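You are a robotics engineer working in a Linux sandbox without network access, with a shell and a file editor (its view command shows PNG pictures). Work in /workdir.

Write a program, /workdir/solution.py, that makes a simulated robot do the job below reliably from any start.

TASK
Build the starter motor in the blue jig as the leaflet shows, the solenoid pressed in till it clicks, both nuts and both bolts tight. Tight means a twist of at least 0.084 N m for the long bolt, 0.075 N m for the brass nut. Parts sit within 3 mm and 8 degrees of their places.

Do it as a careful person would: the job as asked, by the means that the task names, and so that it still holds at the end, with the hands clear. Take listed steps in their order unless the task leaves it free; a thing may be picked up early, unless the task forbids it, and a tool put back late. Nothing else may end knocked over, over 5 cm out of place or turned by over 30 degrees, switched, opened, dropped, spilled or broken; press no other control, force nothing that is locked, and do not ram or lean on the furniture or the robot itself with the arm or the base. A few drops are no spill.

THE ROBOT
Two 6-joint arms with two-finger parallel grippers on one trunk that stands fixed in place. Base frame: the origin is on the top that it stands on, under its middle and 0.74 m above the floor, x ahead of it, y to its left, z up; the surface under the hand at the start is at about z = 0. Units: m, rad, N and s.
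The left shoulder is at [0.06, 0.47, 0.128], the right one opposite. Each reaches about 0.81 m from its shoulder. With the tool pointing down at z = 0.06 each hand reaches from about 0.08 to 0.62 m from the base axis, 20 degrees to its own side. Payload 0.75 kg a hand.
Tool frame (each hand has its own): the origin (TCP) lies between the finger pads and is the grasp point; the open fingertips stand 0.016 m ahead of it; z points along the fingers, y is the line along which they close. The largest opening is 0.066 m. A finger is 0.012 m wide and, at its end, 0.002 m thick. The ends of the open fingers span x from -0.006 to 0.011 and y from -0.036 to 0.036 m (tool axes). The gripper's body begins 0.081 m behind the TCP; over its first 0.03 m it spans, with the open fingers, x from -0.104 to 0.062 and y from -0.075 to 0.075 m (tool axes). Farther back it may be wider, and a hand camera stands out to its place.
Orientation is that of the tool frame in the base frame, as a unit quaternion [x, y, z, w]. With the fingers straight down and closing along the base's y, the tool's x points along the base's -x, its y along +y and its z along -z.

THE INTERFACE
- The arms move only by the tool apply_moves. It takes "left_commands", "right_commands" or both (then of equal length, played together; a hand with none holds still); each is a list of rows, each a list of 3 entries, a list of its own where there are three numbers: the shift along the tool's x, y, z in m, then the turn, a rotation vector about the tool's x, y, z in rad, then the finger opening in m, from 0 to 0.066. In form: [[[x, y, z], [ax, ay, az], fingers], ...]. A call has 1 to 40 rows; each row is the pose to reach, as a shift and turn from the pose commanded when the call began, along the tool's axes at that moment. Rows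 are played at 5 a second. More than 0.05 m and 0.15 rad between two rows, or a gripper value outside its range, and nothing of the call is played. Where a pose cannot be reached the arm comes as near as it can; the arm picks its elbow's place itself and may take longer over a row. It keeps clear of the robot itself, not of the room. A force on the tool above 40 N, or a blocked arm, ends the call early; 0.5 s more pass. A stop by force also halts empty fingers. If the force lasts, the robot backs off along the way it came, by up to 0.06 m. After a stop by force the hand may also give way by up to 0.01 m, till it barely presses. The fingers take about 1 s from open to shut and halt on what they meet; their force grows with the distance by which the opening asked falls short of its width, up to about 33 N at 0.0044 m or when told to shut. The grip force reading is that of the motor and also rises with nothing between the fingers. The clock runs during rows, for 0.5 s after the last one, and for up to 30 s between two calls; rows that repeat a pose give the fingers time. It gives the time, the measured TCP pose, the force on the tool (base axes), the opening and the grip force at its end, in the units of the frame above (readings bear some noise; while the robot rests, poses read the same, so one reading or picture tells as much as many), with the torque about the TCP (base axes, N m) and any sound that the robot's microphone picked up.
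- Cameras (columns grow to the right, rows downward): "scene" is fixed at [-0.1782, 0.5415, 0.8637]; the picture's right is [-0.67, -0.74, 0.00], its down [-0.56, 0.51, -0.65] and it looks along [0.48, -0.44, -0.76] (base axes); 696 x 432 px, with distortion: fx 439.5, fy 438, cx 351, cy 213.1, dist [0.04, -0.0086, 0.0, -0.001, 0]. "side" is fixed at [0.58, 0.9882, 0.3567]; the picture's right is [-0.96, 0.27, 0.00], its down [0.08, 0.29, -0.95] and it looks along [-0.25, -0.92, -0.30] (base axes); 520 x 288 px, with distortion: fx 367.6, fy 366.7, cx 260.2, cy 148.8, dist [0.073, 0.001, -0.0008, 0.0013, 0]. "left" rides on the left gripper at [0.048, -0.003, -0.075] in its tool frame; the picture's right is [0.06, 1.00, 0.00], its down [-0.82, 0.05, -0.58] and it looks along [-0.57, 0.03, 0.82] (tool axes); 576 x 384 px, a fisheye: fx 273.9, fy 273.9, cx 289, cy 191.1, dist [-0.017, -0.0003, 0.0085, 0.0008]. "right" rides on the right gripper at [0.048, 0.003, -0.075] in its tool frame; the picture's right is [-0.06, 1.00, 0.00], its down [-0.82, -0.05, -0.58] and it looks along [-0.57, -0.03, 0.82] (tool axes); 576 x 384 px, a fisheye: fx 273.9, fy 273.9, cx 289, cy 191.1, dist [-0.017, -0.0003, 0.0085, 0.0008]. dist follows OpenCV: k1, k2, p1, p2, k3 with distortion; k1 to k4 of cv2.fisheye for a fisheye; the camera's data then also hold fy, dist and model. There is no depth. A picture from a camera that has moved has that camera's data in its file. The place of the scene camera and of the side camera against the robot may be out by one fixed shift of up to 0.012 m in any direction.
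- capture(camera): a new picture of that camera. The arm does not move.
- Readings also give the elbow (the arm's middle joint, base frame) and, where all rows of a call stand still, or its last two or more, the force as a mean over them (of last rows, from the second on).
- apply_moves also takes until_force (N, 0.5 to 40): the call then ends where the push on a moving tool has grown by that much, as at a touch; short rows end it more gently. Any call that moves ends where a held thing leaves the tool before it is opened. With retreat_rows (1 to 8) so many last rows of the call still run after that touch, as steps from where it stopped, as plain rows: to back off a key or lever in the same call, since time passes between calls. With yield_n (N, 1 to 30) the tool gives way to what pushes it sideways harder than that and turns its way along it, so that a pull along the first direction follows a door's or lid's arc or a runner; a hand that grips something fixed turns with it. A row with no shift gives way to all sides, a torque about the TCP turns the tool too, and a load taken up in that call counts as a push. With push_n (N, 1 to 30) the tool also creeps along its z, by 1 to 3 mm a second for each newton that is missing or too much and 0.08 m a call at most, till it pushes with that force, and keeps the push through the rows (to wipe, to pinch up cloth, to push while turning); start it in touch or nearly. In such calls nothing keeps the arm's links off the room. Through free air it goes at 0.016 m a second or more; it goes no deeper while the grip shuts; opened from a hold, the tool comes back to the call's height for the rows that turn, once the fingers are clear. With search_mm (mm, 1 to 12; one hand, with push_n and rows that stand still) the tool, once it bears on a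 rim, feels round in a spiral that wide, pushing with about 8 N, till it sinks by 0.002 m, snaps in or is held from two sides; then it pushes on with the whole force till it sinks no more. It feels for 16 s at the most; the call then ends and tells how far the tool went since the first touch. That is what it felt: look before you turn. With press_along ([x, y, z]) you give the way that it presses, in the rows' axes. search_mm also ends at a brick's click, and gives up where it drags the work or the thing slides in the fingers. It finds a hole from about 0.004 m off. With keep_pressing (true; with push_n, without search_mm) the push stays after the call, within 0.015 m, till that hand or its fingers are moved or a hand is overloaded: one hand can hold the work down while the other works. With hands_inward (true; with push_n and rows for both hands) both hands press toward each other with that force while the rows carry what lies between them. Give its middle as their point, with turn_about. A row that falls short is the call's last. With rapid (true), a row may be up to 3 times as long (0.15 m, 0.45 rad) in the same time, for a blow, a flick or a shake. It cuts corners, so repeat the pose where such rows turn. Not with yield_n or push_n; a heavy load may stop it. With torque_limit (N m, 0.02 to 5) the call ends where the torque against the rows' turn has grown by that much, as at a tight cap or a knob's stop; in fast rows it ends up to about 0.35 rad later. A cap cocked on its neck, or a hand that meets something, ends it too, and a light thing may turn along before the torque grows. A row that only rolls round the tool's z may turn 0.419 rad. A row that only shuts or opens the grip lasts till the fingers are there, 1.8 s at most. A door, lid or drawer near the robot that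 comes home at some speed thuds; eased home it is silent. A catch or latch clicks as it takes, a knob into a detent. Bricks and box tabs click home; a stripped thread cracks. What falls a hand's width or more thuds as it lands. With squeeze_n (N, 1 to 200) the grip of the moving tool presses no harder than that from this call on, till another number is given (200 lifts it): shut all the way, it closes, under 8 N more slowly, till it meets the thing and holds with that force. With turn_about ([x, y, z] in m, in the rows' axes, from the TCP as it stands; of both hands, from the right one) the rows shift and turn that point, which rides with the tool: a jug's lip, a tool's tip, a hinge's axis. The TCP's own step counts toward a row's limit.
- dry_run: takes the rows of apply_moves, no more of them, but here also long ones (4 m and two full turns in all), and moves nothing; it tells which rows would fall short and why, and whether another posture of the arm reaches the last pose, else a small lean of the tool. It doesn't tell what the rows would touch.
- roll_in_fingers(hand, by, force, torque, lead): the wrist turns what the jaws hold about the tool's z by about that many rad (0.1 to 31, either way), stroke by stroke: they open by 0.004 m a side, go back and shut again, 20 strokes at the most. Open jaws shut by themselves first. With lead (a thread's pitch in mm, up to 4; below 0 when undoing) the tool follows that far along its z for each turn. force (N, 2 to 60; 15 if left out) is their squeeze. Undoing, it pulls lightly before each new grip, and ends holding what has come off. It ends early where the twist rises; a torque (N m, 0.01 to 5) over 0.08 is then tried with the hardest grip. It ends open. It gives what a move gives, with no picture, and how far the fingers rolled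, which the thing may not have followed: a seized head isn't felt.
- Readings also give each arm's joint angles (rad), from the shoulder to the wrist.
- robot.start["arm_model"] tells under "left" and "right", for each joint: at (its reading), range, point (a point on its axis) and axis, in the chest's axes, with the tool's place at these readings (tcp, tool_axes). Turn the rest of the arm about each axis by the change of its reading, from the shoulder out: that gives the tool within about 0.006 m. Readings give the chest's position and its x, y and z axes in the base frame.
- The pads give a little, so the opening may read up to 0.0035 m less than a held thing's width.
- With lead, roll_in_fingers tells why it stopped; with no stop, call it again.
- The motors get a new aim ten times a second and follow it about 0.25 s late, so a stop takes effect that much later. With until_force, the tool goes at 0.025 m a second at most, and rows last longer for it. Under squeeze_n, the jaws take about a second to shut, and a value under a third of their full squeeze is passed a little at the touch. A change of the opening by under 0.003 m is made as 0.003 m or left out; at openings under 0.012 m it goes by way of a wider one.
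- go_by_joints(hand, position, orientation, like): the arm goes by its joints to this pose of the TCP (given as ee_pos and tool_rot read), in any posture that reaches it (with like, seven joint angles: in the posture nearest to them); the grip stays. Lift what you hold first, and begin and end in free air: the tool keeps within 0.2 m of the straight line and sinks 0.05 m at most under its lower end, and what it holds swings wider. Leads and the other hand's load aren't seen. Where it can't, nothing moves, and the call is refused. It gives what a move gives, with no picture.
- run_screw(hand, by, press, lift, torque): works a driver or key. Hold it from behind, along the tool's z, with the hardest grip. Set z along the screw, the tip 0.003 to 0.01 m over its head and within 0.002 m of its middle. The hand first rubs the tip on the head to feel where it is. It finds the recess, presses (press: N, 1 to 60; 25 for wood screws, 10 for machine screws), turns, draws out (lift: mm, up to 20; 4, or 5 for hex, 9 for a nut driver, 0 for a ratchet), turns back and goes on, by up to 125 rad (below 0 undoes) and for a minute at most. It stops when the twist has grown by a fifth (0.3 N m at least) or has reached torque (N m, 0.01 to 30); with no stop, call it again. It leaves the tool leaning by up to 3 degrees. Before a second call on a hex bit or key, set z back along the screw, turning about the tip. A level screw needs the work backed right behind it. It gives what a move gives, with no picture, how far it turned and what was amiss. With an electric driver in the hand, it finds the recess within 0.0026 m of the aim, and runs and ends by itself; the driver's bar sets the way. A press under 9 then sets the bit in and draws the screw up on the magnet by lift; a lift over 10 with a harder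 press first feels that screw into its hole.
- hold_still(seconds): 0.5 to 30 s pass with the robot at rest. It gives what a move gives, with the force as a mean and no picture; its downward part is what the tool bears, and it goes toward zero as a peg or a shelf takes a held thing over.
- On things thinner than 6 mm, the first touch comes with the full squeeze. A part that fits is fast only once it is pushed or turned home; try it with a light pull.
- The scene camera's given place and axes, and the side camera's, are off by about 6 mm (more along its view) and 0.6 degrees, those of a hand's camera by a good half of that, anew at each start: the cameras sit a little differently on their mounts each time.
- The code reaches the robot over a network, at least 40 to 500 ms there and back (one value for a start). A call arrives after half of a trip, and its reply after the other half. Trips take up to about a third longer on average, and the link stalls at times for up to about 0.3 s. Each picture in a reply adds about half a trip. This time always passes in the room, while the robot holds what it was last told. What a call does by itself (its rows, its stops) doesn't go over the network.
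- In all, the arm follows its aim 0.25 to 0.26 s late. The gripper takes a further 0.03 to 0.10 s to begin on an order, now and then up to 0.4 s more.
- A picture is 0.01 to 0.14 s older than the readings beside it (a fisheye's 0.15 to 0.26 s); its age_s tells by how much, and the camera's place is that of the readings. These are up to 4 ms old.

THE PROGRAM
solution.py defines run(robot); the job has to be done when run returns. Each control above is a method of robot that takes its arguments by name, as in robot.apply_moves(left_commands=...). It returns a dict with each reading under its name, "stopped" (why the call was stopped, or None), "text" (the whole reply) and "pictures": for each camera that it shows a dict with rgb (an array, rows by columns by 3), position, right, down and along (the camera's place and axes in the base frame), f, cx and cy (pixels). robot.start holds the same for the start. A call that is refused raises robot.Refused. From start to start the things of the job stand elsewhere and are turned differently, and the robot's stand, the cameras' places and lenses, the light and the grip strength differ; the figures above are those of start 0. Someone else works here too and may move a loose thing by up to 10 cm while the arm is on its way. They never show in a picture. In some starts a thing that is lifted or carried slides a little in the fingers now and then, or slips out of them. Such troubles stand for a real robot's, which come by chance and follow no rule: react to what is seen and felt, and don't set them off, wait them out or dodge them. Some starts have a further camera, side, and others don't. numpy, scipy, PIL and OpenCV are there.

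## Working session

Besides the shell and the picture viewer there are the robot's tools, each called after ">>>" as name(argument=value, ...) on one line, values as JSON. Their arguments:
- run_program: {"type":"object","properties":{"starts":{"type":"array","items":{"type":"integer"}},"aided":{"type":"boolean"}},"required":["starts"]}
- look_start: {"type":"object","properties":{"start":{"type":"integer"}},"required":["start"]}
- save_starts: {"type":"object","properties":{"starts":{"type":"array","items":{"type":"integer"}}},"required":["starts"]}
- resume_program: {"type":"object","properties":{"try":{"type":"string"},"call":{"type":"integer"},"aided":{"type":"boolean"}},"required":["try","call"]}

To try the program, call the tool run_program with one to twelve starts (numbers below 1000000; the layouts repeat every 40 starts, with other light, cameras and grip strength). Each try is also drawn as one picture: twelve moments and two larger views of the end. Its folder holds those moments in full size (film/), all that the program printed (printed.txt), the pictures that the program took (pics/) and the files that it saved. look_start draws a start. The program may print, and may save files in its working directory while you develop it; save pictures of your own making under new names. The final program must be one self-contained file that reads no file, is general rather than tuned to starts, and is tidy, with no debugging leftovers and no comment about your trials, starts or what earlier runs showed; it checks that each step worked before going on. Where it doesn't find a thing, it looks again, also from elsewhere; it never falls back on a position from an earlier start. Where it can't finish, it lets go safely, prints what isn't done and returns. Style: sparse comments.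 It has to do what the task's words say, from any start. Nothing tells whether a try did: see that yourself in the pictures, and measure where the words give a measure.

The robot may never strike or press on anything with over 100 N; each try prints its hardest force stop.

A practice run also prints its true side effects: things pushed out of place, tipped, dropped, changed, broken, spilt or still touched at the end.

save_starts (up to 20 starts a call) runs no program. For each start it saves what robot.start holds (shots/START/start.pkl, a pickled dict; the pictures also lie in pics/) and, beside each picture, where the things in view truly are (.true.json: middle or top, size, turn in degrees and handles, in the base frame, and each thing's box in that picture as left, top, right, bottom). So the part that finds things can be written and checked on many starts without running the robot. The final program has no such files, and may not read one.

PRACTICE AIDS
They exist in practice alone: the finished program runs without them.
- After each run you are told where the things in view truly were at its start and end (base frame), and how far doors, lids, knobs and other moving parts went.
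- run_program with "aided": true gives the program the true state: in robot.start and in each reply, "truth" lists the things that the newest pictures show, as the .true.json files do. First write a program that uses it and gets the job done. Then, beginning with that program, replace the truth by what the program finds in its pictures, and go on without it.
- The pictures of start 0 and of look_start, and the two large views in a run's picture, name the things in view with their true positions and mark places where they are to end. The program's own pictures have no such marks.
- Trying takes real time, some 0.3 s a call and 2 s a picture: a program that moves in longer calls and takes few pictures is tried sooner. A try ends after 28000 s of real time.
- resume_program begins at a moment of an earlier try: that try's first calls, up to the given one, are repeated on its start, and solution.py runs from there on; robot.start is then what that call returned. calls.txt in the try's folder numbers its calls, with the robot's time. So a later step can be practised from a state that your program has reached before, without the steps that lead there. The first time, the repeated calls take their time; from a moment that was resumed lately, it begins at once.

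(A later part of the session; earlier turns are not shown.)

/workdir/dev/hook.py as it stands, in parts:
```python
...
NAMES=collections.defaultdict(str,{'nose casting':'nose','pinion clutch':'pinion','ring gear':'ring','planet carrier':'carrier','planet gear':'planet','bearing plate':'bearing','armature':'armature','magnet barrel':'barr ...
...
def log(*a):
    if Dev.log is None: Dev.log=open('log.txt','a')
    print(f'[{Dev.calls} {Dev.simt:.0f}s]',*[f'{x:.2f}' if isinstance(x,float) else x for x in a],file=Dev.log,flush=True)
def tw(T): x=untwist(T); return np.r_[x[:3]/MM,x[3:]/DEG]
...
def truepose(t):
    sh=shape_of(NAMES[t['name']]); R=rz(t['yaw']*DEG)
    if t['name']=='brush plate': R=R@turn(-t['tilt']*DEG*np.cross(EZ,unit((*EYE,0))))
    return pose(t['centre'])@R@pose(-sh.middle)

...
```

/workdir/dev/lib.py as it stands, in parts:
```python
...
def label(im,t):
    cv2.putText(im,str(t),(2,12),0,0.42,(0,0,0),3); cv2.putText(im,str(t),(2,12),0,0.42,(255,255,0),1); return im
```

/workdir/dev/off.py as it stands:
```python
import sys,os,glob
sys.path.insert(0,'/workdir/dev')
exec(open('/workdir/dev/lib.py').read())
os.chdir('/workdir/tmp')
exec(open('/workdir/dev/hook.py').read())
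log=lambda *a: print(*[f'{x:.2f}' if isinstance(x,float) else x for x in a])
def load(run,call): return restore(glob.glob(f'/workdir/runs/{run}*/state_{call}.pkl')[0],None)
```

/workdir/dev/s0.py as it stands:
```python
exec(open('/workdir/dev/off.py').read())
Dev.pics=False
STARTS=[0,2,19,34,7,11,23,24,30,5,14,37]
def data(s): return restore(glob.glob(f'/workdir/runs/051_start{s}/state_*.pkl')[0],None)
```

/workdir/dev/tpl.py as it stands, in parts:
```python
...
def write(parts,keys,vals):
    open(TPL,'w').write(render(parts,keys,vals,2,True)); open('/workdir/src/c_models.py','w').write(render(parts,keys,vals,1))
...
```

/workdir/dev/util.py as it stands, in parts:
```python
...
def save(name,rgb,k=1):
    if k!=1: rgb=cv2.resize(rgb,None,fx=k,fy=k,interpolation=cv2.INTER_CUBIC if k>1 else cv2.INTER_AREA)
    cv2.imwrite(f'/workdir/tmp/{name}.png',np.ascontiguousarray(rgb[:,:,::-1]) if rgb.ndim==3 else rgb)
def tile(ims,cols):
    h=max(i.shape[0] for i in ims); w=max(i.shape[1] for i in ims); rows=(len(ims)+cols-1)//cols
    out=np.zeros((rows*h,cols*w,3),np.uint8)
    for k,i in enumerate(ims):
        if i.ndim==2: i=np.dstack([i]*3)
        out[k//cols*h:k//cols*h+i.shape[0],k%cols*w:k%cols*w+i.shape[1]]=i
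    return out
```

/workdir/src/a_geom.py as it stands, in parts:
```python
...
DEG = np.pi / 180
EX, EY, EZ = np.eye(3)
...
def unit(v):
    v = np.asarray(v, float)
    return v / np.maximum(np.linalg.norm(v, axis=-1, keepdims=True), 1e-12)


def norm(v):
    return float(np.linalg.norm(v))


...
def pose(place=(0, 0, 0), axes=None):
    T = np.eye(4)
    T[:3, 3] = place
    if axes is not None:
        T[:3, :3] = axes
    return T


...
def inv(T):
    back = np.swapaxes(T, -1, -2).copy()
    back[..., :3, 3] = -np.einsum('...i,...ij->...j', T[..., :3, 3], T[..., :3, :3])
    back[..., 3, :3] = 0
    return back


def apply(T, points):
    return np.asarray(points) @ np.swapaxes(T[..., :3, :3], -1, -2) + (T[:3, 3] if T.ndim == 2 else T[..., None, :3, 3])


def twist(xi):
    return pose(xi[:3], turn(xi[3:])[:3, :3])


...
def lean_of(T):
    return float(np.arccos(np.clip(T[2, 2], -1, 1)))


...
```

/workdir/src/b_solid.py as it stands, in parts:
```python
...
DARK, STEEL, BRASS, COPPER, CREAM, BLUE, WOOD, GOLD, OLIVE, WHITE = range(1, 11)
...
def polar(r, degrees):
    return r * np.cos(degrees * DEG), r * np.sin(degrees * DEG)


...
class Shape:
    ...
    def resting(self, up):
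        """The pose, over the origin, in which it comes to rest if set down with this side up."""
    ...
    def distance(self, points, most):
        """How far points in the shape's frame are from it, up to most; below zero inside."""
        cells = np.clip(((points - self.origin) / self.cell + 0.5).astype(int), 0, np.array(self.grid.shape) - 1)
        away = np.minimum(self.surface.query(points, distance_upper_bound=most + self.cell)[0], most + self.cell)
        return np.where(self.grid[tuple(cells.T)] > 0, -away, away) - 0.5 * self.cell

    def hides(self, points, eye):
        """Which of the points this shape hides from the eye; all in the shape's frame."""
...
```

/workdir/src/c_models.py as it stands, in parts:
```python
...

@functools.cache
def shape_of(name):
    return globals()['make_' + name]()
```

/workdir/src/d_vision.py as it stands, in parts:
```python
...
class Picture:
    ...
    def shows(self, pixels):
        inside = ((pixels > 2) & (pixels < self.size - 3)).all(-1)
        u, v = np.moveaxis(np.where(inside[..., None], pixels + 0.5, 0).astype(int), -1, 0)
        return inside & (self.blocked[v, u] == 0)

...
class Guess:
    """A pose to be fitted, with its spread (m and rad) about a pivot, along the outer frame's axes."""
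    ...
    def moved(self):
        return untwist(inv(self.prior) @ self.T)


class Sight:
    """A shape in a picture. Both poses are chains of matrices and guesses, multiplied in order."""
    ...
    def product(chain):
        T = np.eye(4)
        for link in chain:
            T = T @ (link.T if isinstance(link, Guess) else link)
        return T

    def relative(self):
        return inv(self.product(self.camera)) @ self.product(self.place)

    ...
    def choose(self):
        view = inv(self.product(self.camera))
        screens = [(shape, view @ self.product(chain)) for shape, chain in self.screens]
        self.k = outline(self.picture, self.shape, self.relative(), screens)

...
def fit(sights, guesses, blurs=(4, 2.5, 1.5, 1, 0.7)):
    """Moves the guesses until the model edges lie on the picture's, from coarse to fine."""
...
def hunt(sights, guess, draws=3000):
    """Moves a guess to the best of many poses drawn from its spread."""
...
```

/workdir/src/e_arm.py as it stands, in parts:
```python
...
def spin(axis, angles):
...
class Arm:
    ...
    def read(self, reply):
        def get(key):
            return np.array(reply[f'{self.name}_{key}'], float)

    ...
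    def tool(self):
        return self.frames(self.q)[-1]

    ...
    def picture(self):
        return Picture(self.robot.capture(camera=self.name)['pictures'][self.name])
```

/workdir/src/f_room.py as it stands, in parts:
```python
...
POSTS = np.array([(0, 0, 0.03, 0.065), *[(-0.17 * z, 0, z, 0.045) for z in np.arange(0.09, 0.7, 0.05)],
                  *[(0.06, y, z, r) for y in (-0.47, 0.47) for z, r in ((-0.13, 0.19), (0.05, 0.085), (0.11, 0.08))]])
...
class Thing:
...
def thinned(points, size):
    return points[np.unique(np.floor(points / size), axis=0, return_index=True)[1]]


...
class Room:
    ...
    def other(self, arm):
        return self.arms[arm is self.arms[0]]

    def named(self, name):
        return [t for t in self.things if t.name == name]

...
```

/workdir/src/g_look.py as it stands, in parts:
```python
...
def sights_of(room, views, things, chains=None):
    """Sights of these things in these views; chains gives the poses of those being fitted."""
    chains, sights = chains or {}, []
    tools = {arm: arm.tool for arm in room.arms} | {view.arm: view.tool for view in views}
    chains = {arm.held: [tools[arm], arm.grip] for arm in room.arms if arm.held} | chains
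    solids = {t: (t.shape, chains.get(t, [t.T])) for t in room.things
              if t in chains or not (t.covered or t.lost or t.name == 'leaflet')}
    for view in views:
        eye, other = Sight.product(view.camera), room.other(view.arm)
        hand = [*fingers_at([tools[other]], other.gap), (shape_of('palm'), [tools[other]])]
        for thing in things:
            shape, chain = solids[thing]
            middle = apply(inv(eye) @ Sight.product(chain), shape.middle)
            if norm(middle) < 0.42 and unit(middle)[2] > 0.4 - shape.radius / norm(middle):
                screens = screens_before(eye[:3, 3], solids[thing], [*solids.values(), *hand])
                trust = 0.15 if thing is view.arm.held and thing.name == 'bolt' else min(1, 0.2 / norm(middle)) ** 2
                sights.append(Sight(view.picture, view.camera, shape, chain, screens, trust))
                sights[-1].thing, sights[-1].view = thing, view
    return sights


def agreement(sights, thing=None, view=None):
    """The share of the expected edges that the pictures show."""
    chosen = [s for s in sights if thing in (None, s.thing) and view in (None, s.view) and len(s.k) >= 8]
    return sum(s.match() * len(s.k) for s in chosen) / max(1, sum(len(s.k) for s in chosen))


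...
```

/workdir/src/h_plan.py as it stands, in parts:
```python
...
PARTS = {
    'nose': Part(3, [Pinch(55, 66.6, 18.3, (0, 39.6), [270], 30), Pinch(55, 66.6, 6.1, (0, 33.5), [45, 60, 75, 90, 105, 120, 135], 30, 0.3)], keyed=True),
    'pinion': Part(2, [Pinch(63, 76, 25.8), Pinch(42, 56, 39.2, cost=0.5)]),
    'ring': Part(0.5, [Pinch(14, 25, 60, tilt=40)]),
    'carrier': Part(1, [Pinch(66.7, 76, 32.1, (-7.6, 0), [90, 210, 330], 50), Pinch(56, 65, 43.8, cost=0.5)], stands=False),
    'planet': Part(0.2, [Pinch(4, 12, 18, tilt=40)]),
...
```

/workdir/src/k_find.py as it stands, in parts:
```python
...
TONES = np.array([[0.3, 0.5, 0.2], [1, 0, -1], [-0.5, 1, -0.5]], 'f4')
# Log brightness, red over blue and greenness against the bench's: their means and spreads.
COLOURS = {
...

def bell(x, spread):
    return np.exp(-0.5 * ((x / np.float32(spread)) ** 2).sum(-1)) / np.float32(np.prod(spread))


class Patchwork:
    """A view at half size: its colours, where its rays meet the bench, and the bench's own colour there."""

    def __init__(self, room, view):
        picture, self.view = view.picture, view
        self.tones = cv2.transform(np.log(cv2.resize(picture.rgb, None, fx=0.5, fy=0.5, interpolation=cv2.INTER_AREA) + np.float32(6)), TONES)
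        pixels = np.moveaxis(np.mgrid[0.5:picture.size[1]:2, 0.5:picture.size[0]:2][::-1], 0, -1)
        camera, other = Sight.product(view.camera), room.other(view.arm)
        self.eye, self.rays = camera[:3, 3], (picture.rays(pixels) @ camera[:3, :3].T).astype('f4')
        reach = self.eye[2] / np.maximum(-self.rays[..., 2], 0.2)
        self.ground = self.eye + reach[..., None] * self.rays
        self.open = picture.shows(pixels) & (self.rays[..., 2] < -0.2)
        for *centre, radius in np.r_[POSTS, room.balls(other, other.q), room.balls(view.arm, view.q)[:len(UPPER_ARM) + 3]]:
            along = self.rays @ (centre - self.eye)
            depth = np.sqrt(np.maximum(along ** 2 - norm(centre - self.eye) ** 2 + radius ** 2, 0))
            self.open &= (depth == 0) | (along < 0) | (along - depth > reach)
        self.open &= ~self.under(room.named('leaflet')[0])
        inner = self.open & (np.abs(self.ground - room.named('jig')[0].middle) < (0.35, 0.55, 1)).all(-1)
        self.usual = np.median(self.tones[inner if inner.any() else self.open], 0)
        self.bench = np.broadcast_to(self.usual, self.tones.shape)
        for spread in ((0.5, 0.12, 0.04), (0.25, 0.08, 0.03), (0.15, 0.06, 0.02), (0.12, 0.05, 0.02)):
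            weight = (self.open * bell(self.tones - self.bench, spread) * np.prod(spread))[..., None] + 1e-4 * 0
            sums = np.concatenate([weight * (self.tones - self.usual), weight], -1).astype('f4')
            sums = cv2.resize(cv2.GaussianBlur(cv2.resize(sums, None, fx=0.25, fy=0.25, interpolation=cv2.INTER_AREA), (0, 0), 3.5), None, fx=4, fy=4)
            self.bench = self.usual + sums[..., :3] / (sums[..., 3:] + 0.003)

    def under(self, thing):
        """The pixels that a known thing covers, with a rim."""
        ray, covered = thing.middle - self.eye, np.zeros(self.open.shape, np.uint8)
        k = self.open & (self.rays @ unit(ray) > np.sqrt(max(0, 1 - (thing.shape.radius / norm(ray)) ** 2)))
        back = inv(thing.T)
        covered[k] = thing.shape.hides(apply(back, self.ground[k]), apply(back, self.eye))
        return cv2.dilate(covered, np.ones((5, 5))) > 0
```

View /workdir/tmp/a.png

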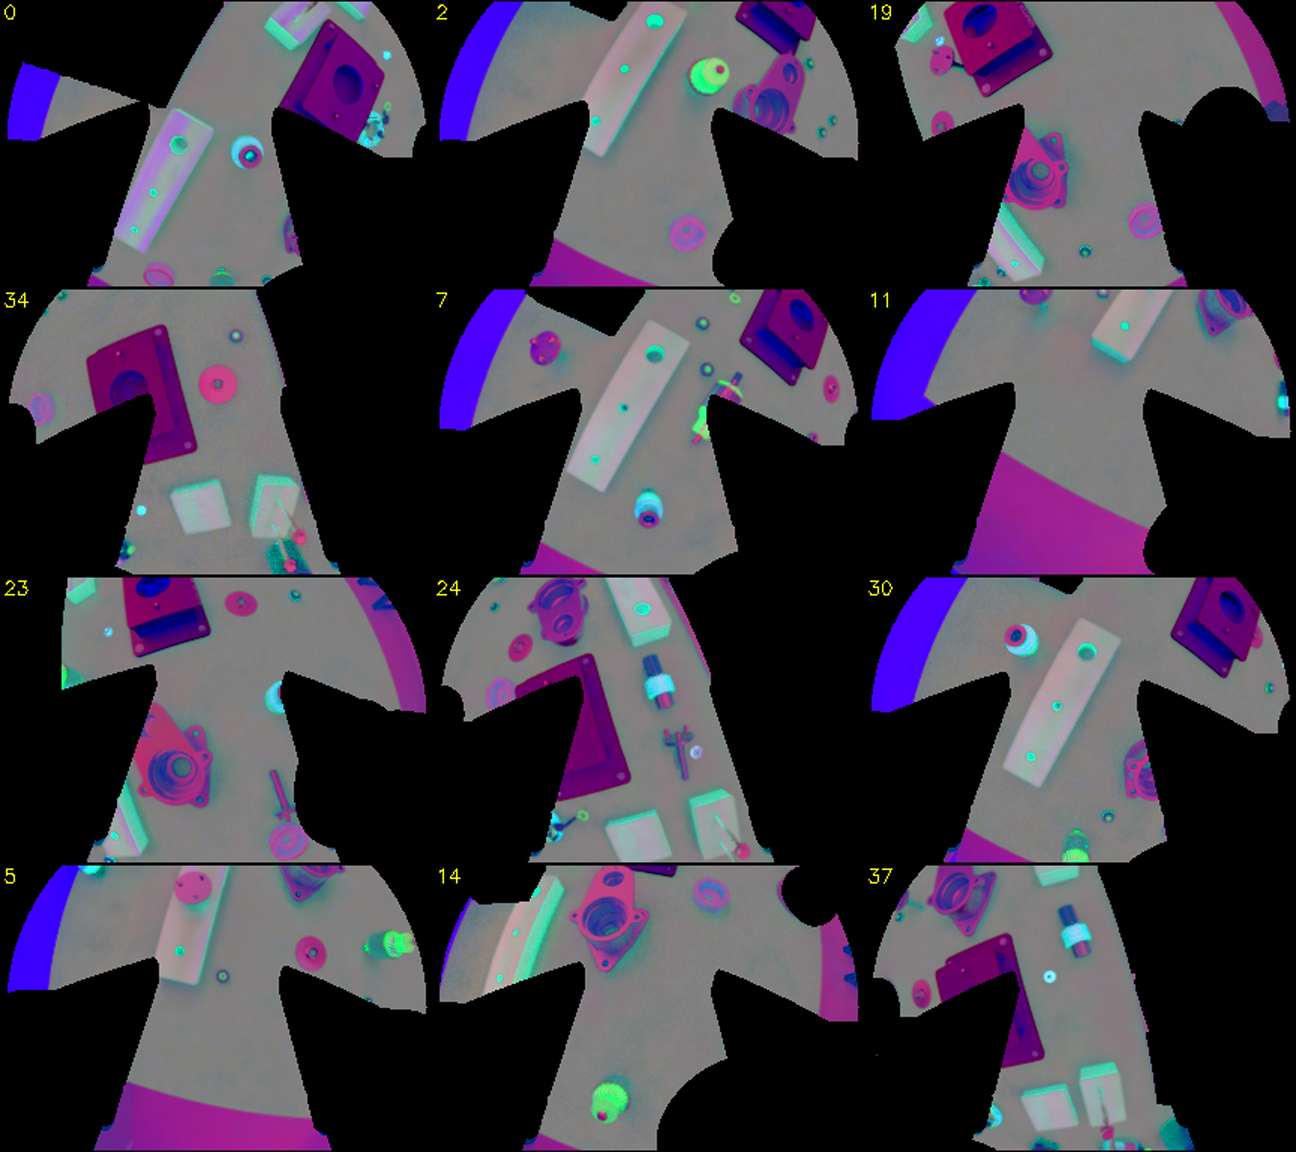

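```bash
cd /workdir; python3 - <<'E'
s=open('src/k_find.py').read()
a=s.index('# Log brightness'); b=s.index('def bell')
s=s[:a]+'''# Swatches of each stuff: log brightness, red over blue and greenness, all against the bench's.
SWATCHES = {
    DARK: [(-1.6, 0, 0), (-1.0, -0.3, 0), (-0.5, -0.35, 0)],
    STEEL: [(-0.5, -0.35, 0), (0, -0.4, 0), (0.5, -0.35, 0)],
    BRASS: [(0.4, 0.3, 0.15), (-0.1, 0.6, 0.2)],
    COPPER: [(0.2, 0.3, -0.06), (-0.3, 0.6, -0.1)],
    CREAM: [(0.4, -0.2, 0.08), (0.1, -0.1, 0.09)],
    BLUE: [(-0.3, -1.3, 0), (-0.9, -1.2, 0)],
    WOOD: [(0.35, 0.1, 0.06), (0, 0.35, 0.06)],
    GOLD: [(0.3, 0, 0.1), (-0.4, 0.3, 0.15)],
    OLIVE: [(-0.1, 0.3, 0.15), (-0.6, 0.5, 0.15)],
    WHITE: [(0.6, -0.4, 0), (0.2, -0.4, 0)]}
SHADES = np.array([0.08, 0.04, 0.0125], 'f4')
CELL, MARGIN = 0.005, 26


'''+s[b:]
s=s.replace(" + 1e-4 * 0","")
s=s.replace('''class Patchwork:''','''@functools.cache
def likelihoods():
    """For every step of colour, its log likelihood on the bare bench and on each stuff."""
    tones = ((np.indices((64, 64, 64)).reshape(3, -1).T - 40) * SHADES + (0, 0.32, 0.1)).astype('f4')
    shadows = sum(bell(tones - (-0.2 * n, 0.06 * n, 0), (0.14, 0.08, 0.016)) * 0.2 * 0.4 ** n for n in range(4))
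    stuffs = [np.mean([bell(tones - swatch, (0.25, 0.11, 0.028)) for swatch in SWATCHES[k]], 0) for k in sorted(SWATCHES)]
    return np.log(np.array([bell(tones, (0.07, 0.035, 0.012)) + shadows, *stuffs], 'f4').T + 15)


class Patchwork:''')
s+='''
    def evidence(self, things):
        """For each pixel, its weight and the weighted evidence for each stuff, beyond what the known things explain."""
        steps = np.clip((self.tones - self.bench - (0, 0.32, 0.1)) / SHADES + 40.5, 0, 63).astype(int)
        odds = likelihoods()[steps @ (4096, 64, 1)]
        known, covered = odds[..., 0].copy(), np.zeros(self.open.shape, bool)
        for thing in things:
            k = self.under(thing)
            known[k], covered[k] = np.maximum(known[k], odds[k][:, np.unique(thing.shape.skin_stuff)].max(1)), True
        odds = np.clip(odds - known[..., None], np.where(covered, 0, -3)[..., None].astype('f4'), 3)
        odds[..., 0] = 1
        return odds * (self.open * np.where(covered, 0.4, 1).astype('f4'))[..., None]


class Template:
    """A shape at rest, as points that show from above, each with its stuff."""

    def __init__(self, name, rest, yaws, doubt):
        self.name, self.rest, self.yaws, self.doubt = name, rest, yaws, doubt
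        shape, weights = shape_of(name), 0
        for way in unit([EZ, *(np.r_[polar(0.6, a), 1] for a in range(0, 360, 60))]) @ rest[:3, :3]:
            seen = ~shape.hides(shape.skin + 1.5 * shape.cell * shape.skin_normals, shape.centre + 0.3 * way)
            weights = weights + seen * np.maximum(shape.skin_normals @ way, 0)
        k = np.searchsorted(np.cumsum(weights), (np.arange(100) + 0.5) / 100 * weights.sum())
        self.points, self.stuffs = apply(rest, shape.skin[k] - 0.001 * shape.skin_normals[k]), shape.skin_stuff[k]
        self.size = len(thinned(apply(rest, shape.skin) * (1, 1, 0), 0.004)) ** 0.5


@functools.cache
def templates(name):
    """The ways in which a thing may lie."""
    shape = shape_of(name)
    turns = {'nose': 36, 'brushes': 8, 'rack': 48, 'pad': 24, 'stand': 24}.get(name, 1)
    found = [Template(name, shape.resting(EZ) if name != 'bolt' else np.eye(4), turns, 0)]
    if name in PARTS:
        for up in (-EZ, EX, -EX, EY, -EY)[:5 if PARTS[name].keyed else 2]:
            rest = shape.resting(up)
            if all(rest[2, :3] @ other.rest[2, :3] < 0.9 for other in found):
                found.append(Template(name, rest, turns if lean_of(rest) > 2.9 else 24, 0.1))
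    return found


class Volume:
    """The evidence for each stuff in every cell of the space over the bench."""

    def __init__(self, room, views):
        self.origin = np.array([-0.06 - MARGIN * CELL, -0.7 - MARGIN * CELL, 0])
        size = np.array([160 + 2 * MARGIN, 280 + 2 * MARGIN, 30])
        self.things = [t for t in room.things if not (t.lost or t.covered or t.name == 'leaflet')]
        sums, bare = np.zeros((*size, 11), 'f4'), np.zeros((2, *size[:2]))
        for view in views:
            patchwork = Patchwork(room, view)
            evidence, back = patchwork.evidence(self.things), inv(Sight.product(view.camera)).astype('f4')
            middle = ((np.median(patchwork.ground[patchwork.open], 0) - self.origin) / CELL).astype(int)
            part = tuple(slice(max(m - 65, MARGIN), min(m + 65, n - MARGIN)) for m, n in zip(middle[:2], size))
            cells = (np.moveaxis(np.mgrid[(*part, slice(size[2]))], 0, -1) * CELL + self.origin).astype('f4')
            points = apply(back, cells.reshape(len(cells), -1, 3))
            pixels = (view.picture.pixels(points) / 2 - 0.25).astype('f4')
            weight = np.minimum(0.09 / (points * points).sum(-1, keepdims=True), 1) ** 1.5
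            sums[part] += (weight * cv2.remap(evidence, pixels, None, cv2.INTER_LINEAR)).reshape(sums[part].shape)
        sums[..., 1:] /= sums[..., :1] + 0.3
        self.cells = sums
        best = sums[..., 1:].max(-1)
        bench = cv2.convexHull(np.argwhere(ndimage.binary_opening(best[..., 0] < -1, iterations=3))[:, ::-1])
        sites = cv2.fillConvexPoly(np.zeros(size[:2], np.uint8), bench, 1) & ndimage.binary_dilation(best.max(-1) > 0.3)
        self.sites = np.c_[np.argwhere(sites) * CELL + self.origin[:2], np.zeros(sites.sum())]
        self.sites = self.sites[(np.linalg.norm(self.sites[:, None] - POSTS[:, :3], axis=-1) > POSTS[:, 3]).all(1)]
        for thing in self.things:
            if thing.name in ('jig', 'rack', 'pad'):
                for z in np.arange(0.001, thing.shape.high[2], 0.004):
                    solid = thing.shape.distance(apply(inv(thing.T), self.sites + 0.002 * EZ), 0.001) < 0
                    self.sites[solid, 2] += 0.004

    def peaks(self, template, count):
        """The best few poses of a template, each with its mean evidence."""
        strides, flat = np.array(self.cells.strides[:3]) // 4, self.cells.ravel()
        starts = np.round((self.sites - self.origin) / CELL).astype(int) @ strides
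        turns = spin(2, np.arange(template.yaws) * 2 * np.pi / template.yaws)
        offsets = np.round(apply(turns, template.points) / CELL).astype(int)
        offsets = np.clip(offsets, (-MARGIN, -MARGIN, 0), (MARGIN, MARGIN, 29)) @ strides + template.stuffs
        scores, found = np.array([flat[starts[:, None] + row].mean(1) for row in offsets]), []
        while len(found) < count and scores.size and scores.max() > 0.1:
            yaw, site = np.unravel_index(scores.argmax(), scores.shape)
            found.append((scores.max(), pose(self.sites[site]) @ turns[yaw] @ template.rest))
            scores[:, np.linalg.norm(self.sites - self.sites[site], axis=1) < 0.6 * shape_of(template.name).radius + 0.01] = 0
        return found
'''
open('src/k_find.py','w').write(s)
E
cat > dev/t3.py <<'E'
exec(open('/workdir/dev/s0.py').read())
ALL=['rack','pad','stand','nose','pinion','ring','carrier','planet','bearing','armature','barrel','plunger','solenoid','brushes','cover','nut','bolt']
t=time.time()
for n in ALL: print(n,[(int(lean_of(x.rest)/DEG),x.yaws,round(x.size)) for x in templates(n)],end='; ')
print(time.time()-t)
for s in (2,):
    room,views,tr=data(s); t=time.time()
    v=Volume(room,views); print(time.time()-t,len(v.sites))
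    for n in ALL:
        c=sorted([(sc,T,int(lean_of(T)/DEG)) for x in templates(n) for sc,T in v.peaks(x,4)],key=lambda e:-e[0])[:4]
        print(n,[np.array(x['centre'][:2])*1000 for x in tr if NAMES[x['name']]==n],*[(round(float(sc),2),l,*(apply(T,shape_of(n).middle)[:2]*1000).astype(int).tolist()) for sc,T,l in c])
    print(time.time()-t)
    b=v.cells[...,1:].max(-1)
    save('a',np.vstack([np.clip(x*42+128,0,255).astype(np.uint8)[::-1,::-1][MARGIN:-MARGIN] for x in (b[...,1],b[...,8])]),3)
E
cd dev; python3 t3.py
```

```text
rack [(0, 48, 28)]; pad [(0, 24, 19)]; stand [(0, 24, 18)]; nose [(0, 36, 25), (177, 36, 25), (32, 24, 27), (80, 24, 22), (79, 24, 23)]; pinion [(0, 1, 9), (180, 1, 9), (90, 24, 12)]; ring [(0, 1, 14), (180, 1, 14), (90, 24, 11)]; carrier [(0, 1, 11), (180, 1, 11), (74, 24, 10)]; planet [(0, 1, 6), (180, 1, 6), (90, 24, 5)]; bearing [(0, 1, 13), (180, 1, 13)]; armature [(0, 1, 11), (180, 1, 11), (90, 24, 16)]; barrel [(0, 1, 13), (180, 1, 13), (90, 24, 21)]; plunger [(0, 1, 6), (180, 1, 6), (90, 24, 8)]; solenoid [(0, 1, 13), (180, 1, 13), (90, 24, 18), (90, 24, 18), (90, 24, 17), (90, 24, 17)]; brushes [(7, 8, 16), (174, 8, 16)]; cover [(0, 1, 17), (180, 1, 17), (90, 24, 14), (67, 24, 16)]; nut [(0, 1, 5), (180, 1, 5), (98, 24, 4)]; bolt [(0, 1, 4), (180, 1, 4), (88, 24, 9)]; 2.1275148391723633
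3.465923547744751 14169
rack [] (2.37, 0, 475, 332) (0.95, 0, 396, -108) (0.8, 0, 475, 247) (0.76, 0, 474, 412)
pad [] (2.81, 0, 360, -129) (2.24, 0, 479, 394) (2.14, 0, 460, -60) (2.14, 0, 479, 349)
stand [] (2.59, 0, 475, 395) (2.45, 0, 479, 349) (2.42, 0, 460, -64) (2.28, 0, 479, 269)
nose [array([285., 271.])] (2.61, 0, 279, 264) (2.44, 80, 285, 259) (2.33, 79, 286, 265) (2.3, 80, 205, -568)
pinion [array([446.,  78.])] (1.38, 0, 274, 234) (1.34, 0, 439, 74) (1.32, 0, 264, 284) (1.26, 90, 280, 276)
ring [array([270., 513.])] (2.37, 0, 269, 504) (2.34, 180, 264, 510) (1.71, 90, 271, 507) (1.63, 90, 569, -242)
carrier [array([462., 151.])] (2.75, 0, 274, 234) (2.72, 74, 262, 289) (2.71, 180, 264, 290) (2.67, 0, 259, 279)
planet [array([124., 228.]), array([106., 188.]), array([220., 136.])] (2.7, 90, 265, -269) (2.67, 90, 265, -290) (2.66, 90, 240, -305) (2.65, 90, 219, -280)
bearing [array([159.,   0.])] (2.72, 0, 154, -5) (2.33, 180, 154, -4) (1.76, 180, 259, 275) (1.71, 0, 279, 304)
armature [array([388., 303.])] (1.37, 90, 270, 254) (1.11, 90, 280, 305) (0.99, 90, 184, -569) (0.82, 180, 285, 249)
barrel [array([ 256., -425.])] (1.55, 90, 275, 269) (1.36, 180, 280, 269) (1.25, 0, 285, 265) (1.18, 180, 250, -430)
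plunger [array([ 117., -254.])] (2.75, 90, 265, 269) (2.75, 180, 260, 289) (2.73, 90, 265, 300) (2.73, 0, 260, 285)
solenoid [array([ 589., -235.])] (1.34, 90, 582, -242) (1.26, 90, 582, -242) (1.17, 90, 582, -242) (0.99, 90, 474, 397)
brushes [array([187., -75.])] (0.91, 174, 232, -273) (0.75, 174, 275, 268) (0.4, 174, 238, -447) (0.31, 7, 251, -297)
cover [array([ 248., -279.])] (1.87, 67, 291, 280) (1.69, 90, 279, 284) (1.63, 0, 288, 290) (1.62, 180, 278, 284)
nut [] (0.74, 0, 454, 9) (0.71, 180, 454, 10) (0.59, 98, 489, 435) (0.58, 98, 475, 404)
bolt [array([465., -40.]), array([460., -84.])] (2.36, 88, 280, 276) (2.34, 0, 285, -570) (2.33, 0, 225, -570) (2.19, 180, 280, 249)
9.504301309585571
```

View /workdir/tmp/a.png

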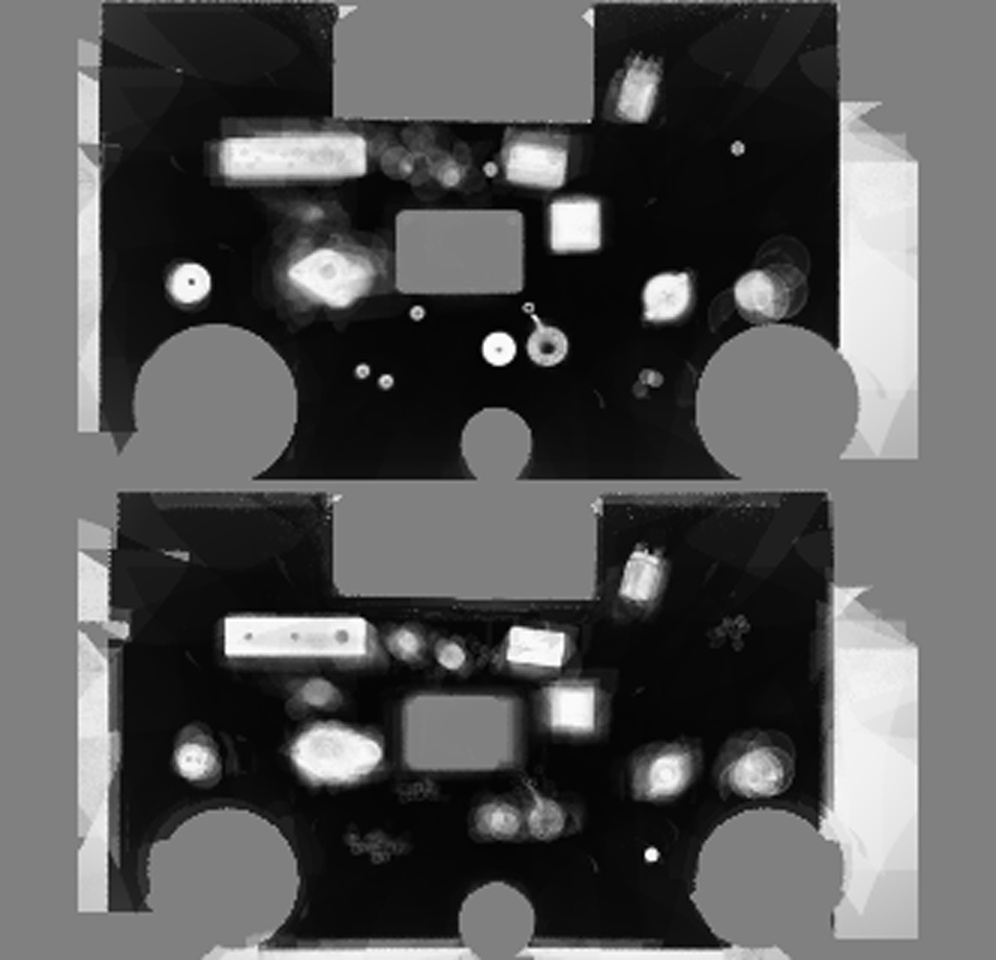

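```bash
cd /workdir; python3 - <<'E'
s=open('src/k_find.py').read()
a=s.index('        bench = cv2.convexHull'); 
s=s[:a]+'''        patches, _ = ndimage.label(ndimage.binary_opening(best[..., 0] < -1.5, iterations=2))
        bare = np.isin(patches, np.flatnonzero(np.bincount(patches.ravel()) > 400)[1:])
        bench = cv2.fillConvexPoly(np.zeros(size[:2], np.uint8), cv2.convexHull(np.argwhere(bare)[:, ::-1]), 1)
        sites = np.argwhere(ndimage.binary_erosion(bench, iterations=2) & ndimage.binary_dilation(best.max(-1) > 0.3))
        self.sites = np.c_[sites * CELL + self.origin[:2], np.zeros(len(sites))]
        self.sites = self.sites[(np.linalg.norm(self.sites[:, None] - POSTS[:, :3], axis=-1) > POSTS[:, 3] - 0.01).all(1)]
        for thing in self.things:
            for _ in range(15 * (thing.name in ('jig', 'rack', 'pad'))):
                solid = thing.shape.distance(apply(inv(thing.T), self.sites + 0.002 * EZ), 0.001) < 0
                self.sites[solid, 2] += 0.004

    def search(self, template):
        """The mean evidence for the template at each site, and the best turn there."""
        strides, flat = np.array(self.cells.strides[:3]) // 4, self.cells.ravel()
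        starts = np.round((self.sites - self.origin) / CELL).astype(int) @ strides
        offsets = np.round(apply(template.turns, template.points) / CELL).astype(int)
        offsets = np.clip(offsets, (-MARGIN, -MARGIN, 0), (MARGIN, MARGIN, 29)) @ strides + template.stuffs
        scores = np.array([flat[starts[:, None] + row].mean(1) for row in offsets])
        return scores.max(0), scores.argmax(0)


def best_views(views, thing, count):
    """The views that show most of a thing."""
    def worth(view):
        points = apply(inv(Sight.product(view.camera)) @ thing.T, thing.shape.skin[:60])
        return view.picture.shows(view.picture.pixels(points)).mean() ** 2 / norm(points.mean(0)) ** 2

    return [view for view in sorted(views, key=worth, reverse=True)[:count] if worth(view) > 0.5]


def settle(room, views, thing, place=0.004, twirl=0.15):
    """Fits a thing that is roughly placed to the edges in the views; tells how well they agree."""
    guess = Guess(thing.T, (place, place, 0.002), (0.03, 0.03, twirl), thing.shape.middle)
    sights = sights_of(room, best_views(views, thing, 4), [thing], {thing: [guess]})
    nudges = [Guess(s.view.tool.T, 0.001, 0.002) for s in sights]
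    for s, nudge in zip(sights, nudges):
        s.camera = [nudge, s.view.arm.mount]
    hunt(sights, guess, 1600)
    fit(sights, [guess, *nudges], (2, 1.5, 1, 0.7))
    thing.T = guess.T
    return agreement(sights)


def adjust(room, views, things):
    """Fits the things and the views' hands together."""
    guesses = {t: [Guess(t.T, (0.004, 0.004, 0.0005), (0.02, 0.02, 0.05), t.shape.middle)] for t in things}
    sights = sights_of(room, views, [*room.named('jig'), *things], guesses)
    fit(sights, [*(chain[0] for chain in guesses.values()), *(view.tool for view in views)], (2.5, 2, 1.5, 1, 0.7))
    for thing in things:
        thing.T = guesses[thing][0].T
    return sights
'''
s=s.replace('''        self.name, self.rest, self.yaws, self.doubt = name, rest, yaws, doubt
''','''        self.name, self.rest, self.doubt = name, rest, doubt
        self.turns = spin(2, np.arange(yaws) * 2 * np.pi / yaws)
''').replace("        sums, bare = np.zeros((*size, 11), 'f4'), np.zeros((2, *size[:2]))","        sums = np.zeros((*size, 11), 'f4')")
open('src/k_find.py','w').write(s)
s=open('src/g_look.py').read()
s=s.replace('''    solids = {t: (t.shape, chains.get(t, [t.T])) for t in room.things
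''','''    solids = {t: (t.shape, chains.get(t, [t.T])) for t in [*room.things, *things]
''')
open('src/g_look.py','w').write(s)
E
cat > dev/t4.py <<'E'
exec(open('/workdir/dev/s0.py').read())
for s in STARTS[int(sys.argv[1])::2]:
    room,views,tr=data(s); t0=time.time(); out=[]
    def cands(v,n,near=None,k=1):
        res=[]
        for x in templates(n):
            if lean_of(x.rest)>2.9: continue
            sc,yaw=v.search(x); P=v.sites
            if near is not None:
                mid=np.array([apply(T@x.rest,shape_of(n).middle) for T in x.turns])[yaw]+P
                sc=np.where(np.linalg.norm(mid-near,axis=1)<0.02,sc,-9)
            for _ in range(k):
                i=sc.argmax()
                if sc[i]<-2: break
                th=Thing(n,pose(P[i])@x.turns[yaw[i]]@x.rest); m=sc[i]; sc=np.where(np.linalg.norm(P-P[i],axis=1)<0.05,-9,sc)
                res.append((settle(room,views,th)-x.doubt*.3,m,th))
        return sorted(res,key=lambda e:-e[0])
    v=Volume(room,views)
    for n in ('rack','pad','stand'):
        a,m,th=cands(v,n,None,5)[0]; room.things.append(th); out.append(f'{n} {a:.2f} {m:.1f}')
    for t in tr:
        n=NAMES[t['name']]
        if not n: continue
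        c=cands(v,n,np.array(t['centre'])) if n!='bolt' else []
        if not c: th=Thing(n,truepose(t)); c=[(settle(room,views,th),-9,th)]
        a,m,th=c[0]; room.things.append(th); out.append(f'{n} {a:.2f} {m:.1f}')
    del v; adjust(room,views,room.things[2:]); v=Volume(room,views)
    c=[e for e in cands(v,'nut',None,3) if lean_of(e[2].T)<0.5][:2]; del v
    for a,m,th in c: room.things.append(th); out.append(f'nut {a:.2f} {m:.1f}')
    adjust(room,views,room.things[2:])
    print(s,round(time.time()-t0),', '.join(out),flush=True)
    pickle.dump(([(t.name,t.T) for t in room.things],[w.tool.T for w in views]),open(f'/workdir/tmp/ref{s}.pkl','wb'))
E
cd dev; (OMP_NUM_THREADS=1 python3 t4.py 0 & OMP_NUM_THREADS=1 python3 t4.py 1; wait)
```

```text
2 30 rack 0.63 2.4, pad 0.80 2.8, stand 0.78 2.4, nose 0.63 2.6, pinion 0.74 1.3, ring 0.56 2.4, carrier 0.51 2.2, planet 0.73 0.3, planet 0.72 0.4, planet 0.70 0.6, bearing 0.67 2.7, armature 0.61 0.1, barrel 0.63 1.2, plunger 0.57 0.5, brushes 0.54 0.2, cover 0.48 1.5, solenoid 0.58 1.3, bolt 0.65 -9.0, bolt 0.66 -9.0, nut 0.64 0.8, nut 0.63 0.5
0 31 rack 0.67 2.0, pad 0.75 2.6, stand 0.74 2.2, nose 0.68 2.7, pinion 0.73 1.3, ring 0.57 1.8, carrier 0.46 1.8, planet 0.67 -0.1, planet 0.78 0.3, planet 0.75 0.6, bearing 0.67 2.5, armature 0.67 0.0, barrel 0.66 1.0, plunger 0.61 0.2, brushes 0.58 0.9, cover 0.63 1.9, solenoid 0.57 1.2, bolt 0.62 -9.0, bolt 0.70 -9.0, nut 0.54 0.5, nut 0.59 0.8, nut 0.21 0.1
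34 27 rack 0.73 2.5, pad 0.69 2.8, stand 0.69 2.5, nose 0.63 2.6, pinion 0.67 1.0, ring 0.56 2.5, carrier 0.67 2.2, planet 0.73 0.3, planet 0.70 0.1, planet 0.76 0.3, bearing 0.65 2.7, armature 0.52 1.0, barrel 0.61 1.0, plunger 0.54 0.2, brushes 0.49 0.8, cover 0.46 1.5, solenoid 0.50 1.6, bolt 0.56 -9.0, bolt 0.62 -9.0, nut 0.64 0.4, nut 0.58 0.7
19 28 rack 0.76 2.3, pad 0.75 2.6, stand 0.74 2.4, nose 0.63 2.5, pinion 0.72 0.5, ring 0.60 2.2, carrier 0.48 2.3, planet 0.79 0.7, planet 0.62 -0.2, planet 0.75 -0.0, bearing 0.63 2.6, armature 0.67 -0.1, barrel 0.60 1.3, plunger 0.51 0.7, brushes 0.57 1.0, cover 0.44 1.5, solenoid 0.54 1.1, bolt 0.46 -9.0, bolt 0.62 -9.0, nut 0.92 0.3, nut 0.66 0.6
11 27 rack 0.64 2.4, pad 0.75 2.8, stand 0.67 2.6, nose 0.62 2.5, pinion 0.48 1.4, ring 0.56 2.4, carrier 0.53 1.9, planet 0.68 0.4, planet 0.54 -0.4, planet 0.61 0.1, bearing 0.61 2.7, armature 0.61 0.1, barrel 0.65 1.1, plunger 0.56 0.1, brushes 0.45 0.7, cover 0.42 1.5, solenoid 0.48 1.3, bolt 0.46 -9.0, bolt 0.53 -9.0, nut 0.59 1.1, nut 0.47 0.5
7 29 rack 0.73 2.6, pad 0.75 2.8, stand 0.75 2.4, nose 0.62 2.5, pinion 0.69 1.3, ring 0.56 2.3, carrier 0.72 1.2, planet 0.68 0.1, planet 0.72 0.1, planet 0.73 0.1, bearing 0.66 2.7, armature 0.52 0.9, barrel 0.65 1.0, plunger 0.55 0.6, brushes 0.62 0.5, cover 0.62 2.1, solenoid 0.58 1.3, bolt 0.64 -9.0, bolt 0.68 -9.0, nut 0.86 0.3, nut 0.64 0.8
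24 30 rack 0.66 1.9, pad 0.66 2.8, stand 0.70 2.4, nose 0.54 1.9, pinion 0.46 0.4, ring 0.44 1.1, carrier 0.42 1.2, planet 0.34 -9.0, planet 0.32 -1.2, planet 0.28 -9.0, bearing 0.41 0.8, armature 0.28 -0.8, barrel 0.64 1.0, plunger 0.63 0.8, brushes 0.55 0.9, cover 0.45 1.3, solenoid 0.54 0.9, bolt 0.49 -9.0, bolt 0.51 -9.0, nut 0.64 0.4, nut 0.60 0.9
23 31 rack 0.73 2.5, pad 0.76 2.7, stand 0.71 2.3, nose 0.67 2.5, pinion 0.70 1.1, ring 0.56 2.1, carrier 0.40 1.5, planet 0.75 0.2, planet 0.74 0.1, planet 0.76 0.4, bearing 0.66 2.7, armature 0.64 0.1, barrel 0.67 1.4, plunger 0.59 0.5, brushes 0.53 0.9, cover 0.62 1.7, solenoid 0.59 1.4, bolt 0.62 -9.0, bolt 0.62 -9.0, nut 0.58 0.8, nut 0.55 0.5
5 28 rack 0.70 2.2, pad 0.76 2.6, stand 0.73 2.4, nose 0.66 2.5, pinion 0.61 0.5, ring 0.53 2.2, carrier 0.51 2.2, planet 0.74 0.5, planet 0.77 0.6, planet 0.74 0.5, bearing 0.67 2.3, armature 0.65 0.1, barrel 0.66 1.6, plunger 0.55 0.9, brushes 0.60 0.8, cover 0.47 1.3, solenoid 0.57 1.1, bolt 0.61 -9.0, bolt 0.63 -9.0, nut 0.59 0.5, nut 0.54 0.7
30 28 rack 0.75 2.6, pad 0.62 2.7, stand 0.69 2.5, nose 0.64 2.5, pinion 0.72 1.0, ring 0.60 2.2, carrier 0.53 2.3, planet 0.72 0.2, planet 0.72 0.1, planet 0.74 0.1, bearing 0.63 2.7, armature 0.63 0.0, barrel 0.62 1.0, plunger 0.60 0.9, brushes 0.29 0.3, cover 0.45 1.4, solenoid 0.55 1.1, bolt 0.53 -9.0, bolt 0.56 -9.0, nut 0.98 0.2, nut 0.57 0.9
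37 27 rack 0.75 2.6, pad 0.75 2.8, stand 0.69 2.6, nose 0.60 2.6, pinion 0.53 1.5, ring 0.52 2.5, carrier 0.42 2.4, planet 0.68 0.5, planet 0.61 -0.1, planet 0.71 0.5, bearing 0.64 2.5, armature 0.58 0.1, barrel 0.65 1.1, plunger 0.55 0.8, brushes 0.58 0.5, cover 0.64 2.3, solenoid 0.57 1.5, bolt 0.52 -9.0, bolt 0.59 -9.0, nut 0.65 0.6, nut 0.54 0.6
14 27 rack 0.74 2.6, pad 0.72 2.8, stand 0.70 2.6, nose 0.65 2.6, pinion 0.69 1.1, ring 0.54 1.9, carrier 0.67 2.2, planet 0.72 0.2, planet 0.63 0.1, planet 0.66 -0.6, bearing 0.66 2.5, armature 0.60 -0.0, barrel 0.60 1.2, plunger 0.52 0.8, brushes 0.54 0.8, cover 0.47 1.3, solenoid 0.42 0.7, bolt 0.45 -9.0, bolt 0.60 -9.0, nut 0.65 0.9, nut 0.54 0.8
```

```bash
cd /workdir/dev; grep learn ../runs/051_start24/log.txt | cut -c1-150; cat > t5.py <<'E'
exec(open('/workdir/dev/s0.py').read())
s=24
room,views,tr=data(s)
ims=[]
for v in views[:4]:
    sg=sights_of(room,[v],room.things[:1]); sg[0].choose(); print(agreement(sg),tw(twist(v.tool.moved())),v.q)
    im=v.picture.rgb.copy()
    for u in v.picture.pixels(apply(sg[0].relative(),sg[0].shape.points[sg[0].k])).astype(int): cv2.circle(im,tuple(map(int,u)),1,(255,0,0),-1)
    ims.append(im)
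save('a',tile(ims,2))
for s in STARTS:
    room,views,tr=data(s); o=[]
    for v in views[:8]:
        sg=sights_of(room,[v],room.things[:1]); sg[0].choose(); o.append(round(agreement(sg),2))
    print(s,o)
E
python3 t5.py
```

```text
[18 18s] learn left [ -5.9 -27.7  -4.6   2.3  -1.4  -2.3] -> [ 0.1 -1.   0.2 -0.2 -0.  -0.1]
[20 24s] learn left [ 2.5  4.3  0.6  2.3 -0.2  0.5] -> [ 0.6  3.3  0.3  1.  -0.2  0.1]
[23 35s] learn left [ 1.9  3.7  1.7  1.6 -0.9  0. ] -> [ 1.   3.5  0.5  1.  -0.4  0.2]
[26 44s] learn left [-2.2  5.3 -1.2  1.8  0.6  0.5] -> [-1.1  3.8 -0.2  1.1  0.3  0.4]
[29 51s] learn right [11.7  9.  -4.8  2.1 -0.1 -7.3] -> [ 1.   1.2  0.4  0.3 -0.3 -0.1]
[31 55s] learn right [-8.7 -5.5  6.6 -0.   1.2  0.5] -> [-1.4 -0.2  0.8 -0.   0.4  0. ]
[33 64s] learn right [-0.7  6.4 -4.3  2.2  0.3  0.6] -> [-0.2  3.4 -1.5  1.   0.2  0.2]
[36 75s] learn right [-2.8  2.9 -1.6  1.7  0.6  0.3] -> [-1.5  2.7 -0.4  0.8  0.4  0.3]
0.7529876629518841 [ -5.9 -27.7  -4.6   2.3  -1.4  -2.3] [-1.1  0.5  0.8 -0.   1.6  0.2]
0.7896946253824253 [ 2.5  4.3  0.6  2.3 -0.2  0.5] [-1.1  0.2  1.4 -0.2  0.9 -2.8]
0.7606438699433662 [ 1.9  3.7  1.7  1.6 -0.9  0. ] [-1.3  0.3  1.3  0.4  1.   2.6]
0.7109791211302237 [-2.2  5.3 -1.2  1.8  0.6  0.5] [-0.9  0.7  0.7 -0.6  1.6 -1.9]
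0 [0.76, 0.82, 0.81, 0.8, 0.72, 0.77, 0.79, 0.78]
2 [0.73, 0.74, 0.76, 0.76, 0.74, 0.73, 0.7, 0.74]
19 [0.77, 0.77, 0.75, 0.8, 0.66, 0.66, 0.68, 0.75]
34 [0.74, 0.76, 0.74, 0.76, 0.71, 0.73, 0.68, 0.77]
7 [0.7, 0.7, 0.75, 0.8, 0.71, 0.76, 0.76, 0.73]
11 [0.71, 0.71, 0.65, 0.66, 0.66, 0.66, 0.67, 0.73]
23 [0.75, 0.72, 0.75, 0.69, 0.75, 0.78, 0.77, 0.75]
24 [0.75, 0.79, 0.76, 0.71, 0.74, 0.7, 0.64, 0.66]
30 [0.73, 0.73, 0.7, 0.75, 0.69, 0.77, 0.7, 0.74]
5 [0.67, 0.76, 0.78, 0.8, 0.75, 0.75, 0.7, 0.8]
14 [0.71, 0.72, 0.72, 0.78, 0.7, 0.75, 0.71, 0.65]
37 [0.69, 0.72, 0.67, 0.74, 0.69, 0.7, 0.75, 0.77]
```

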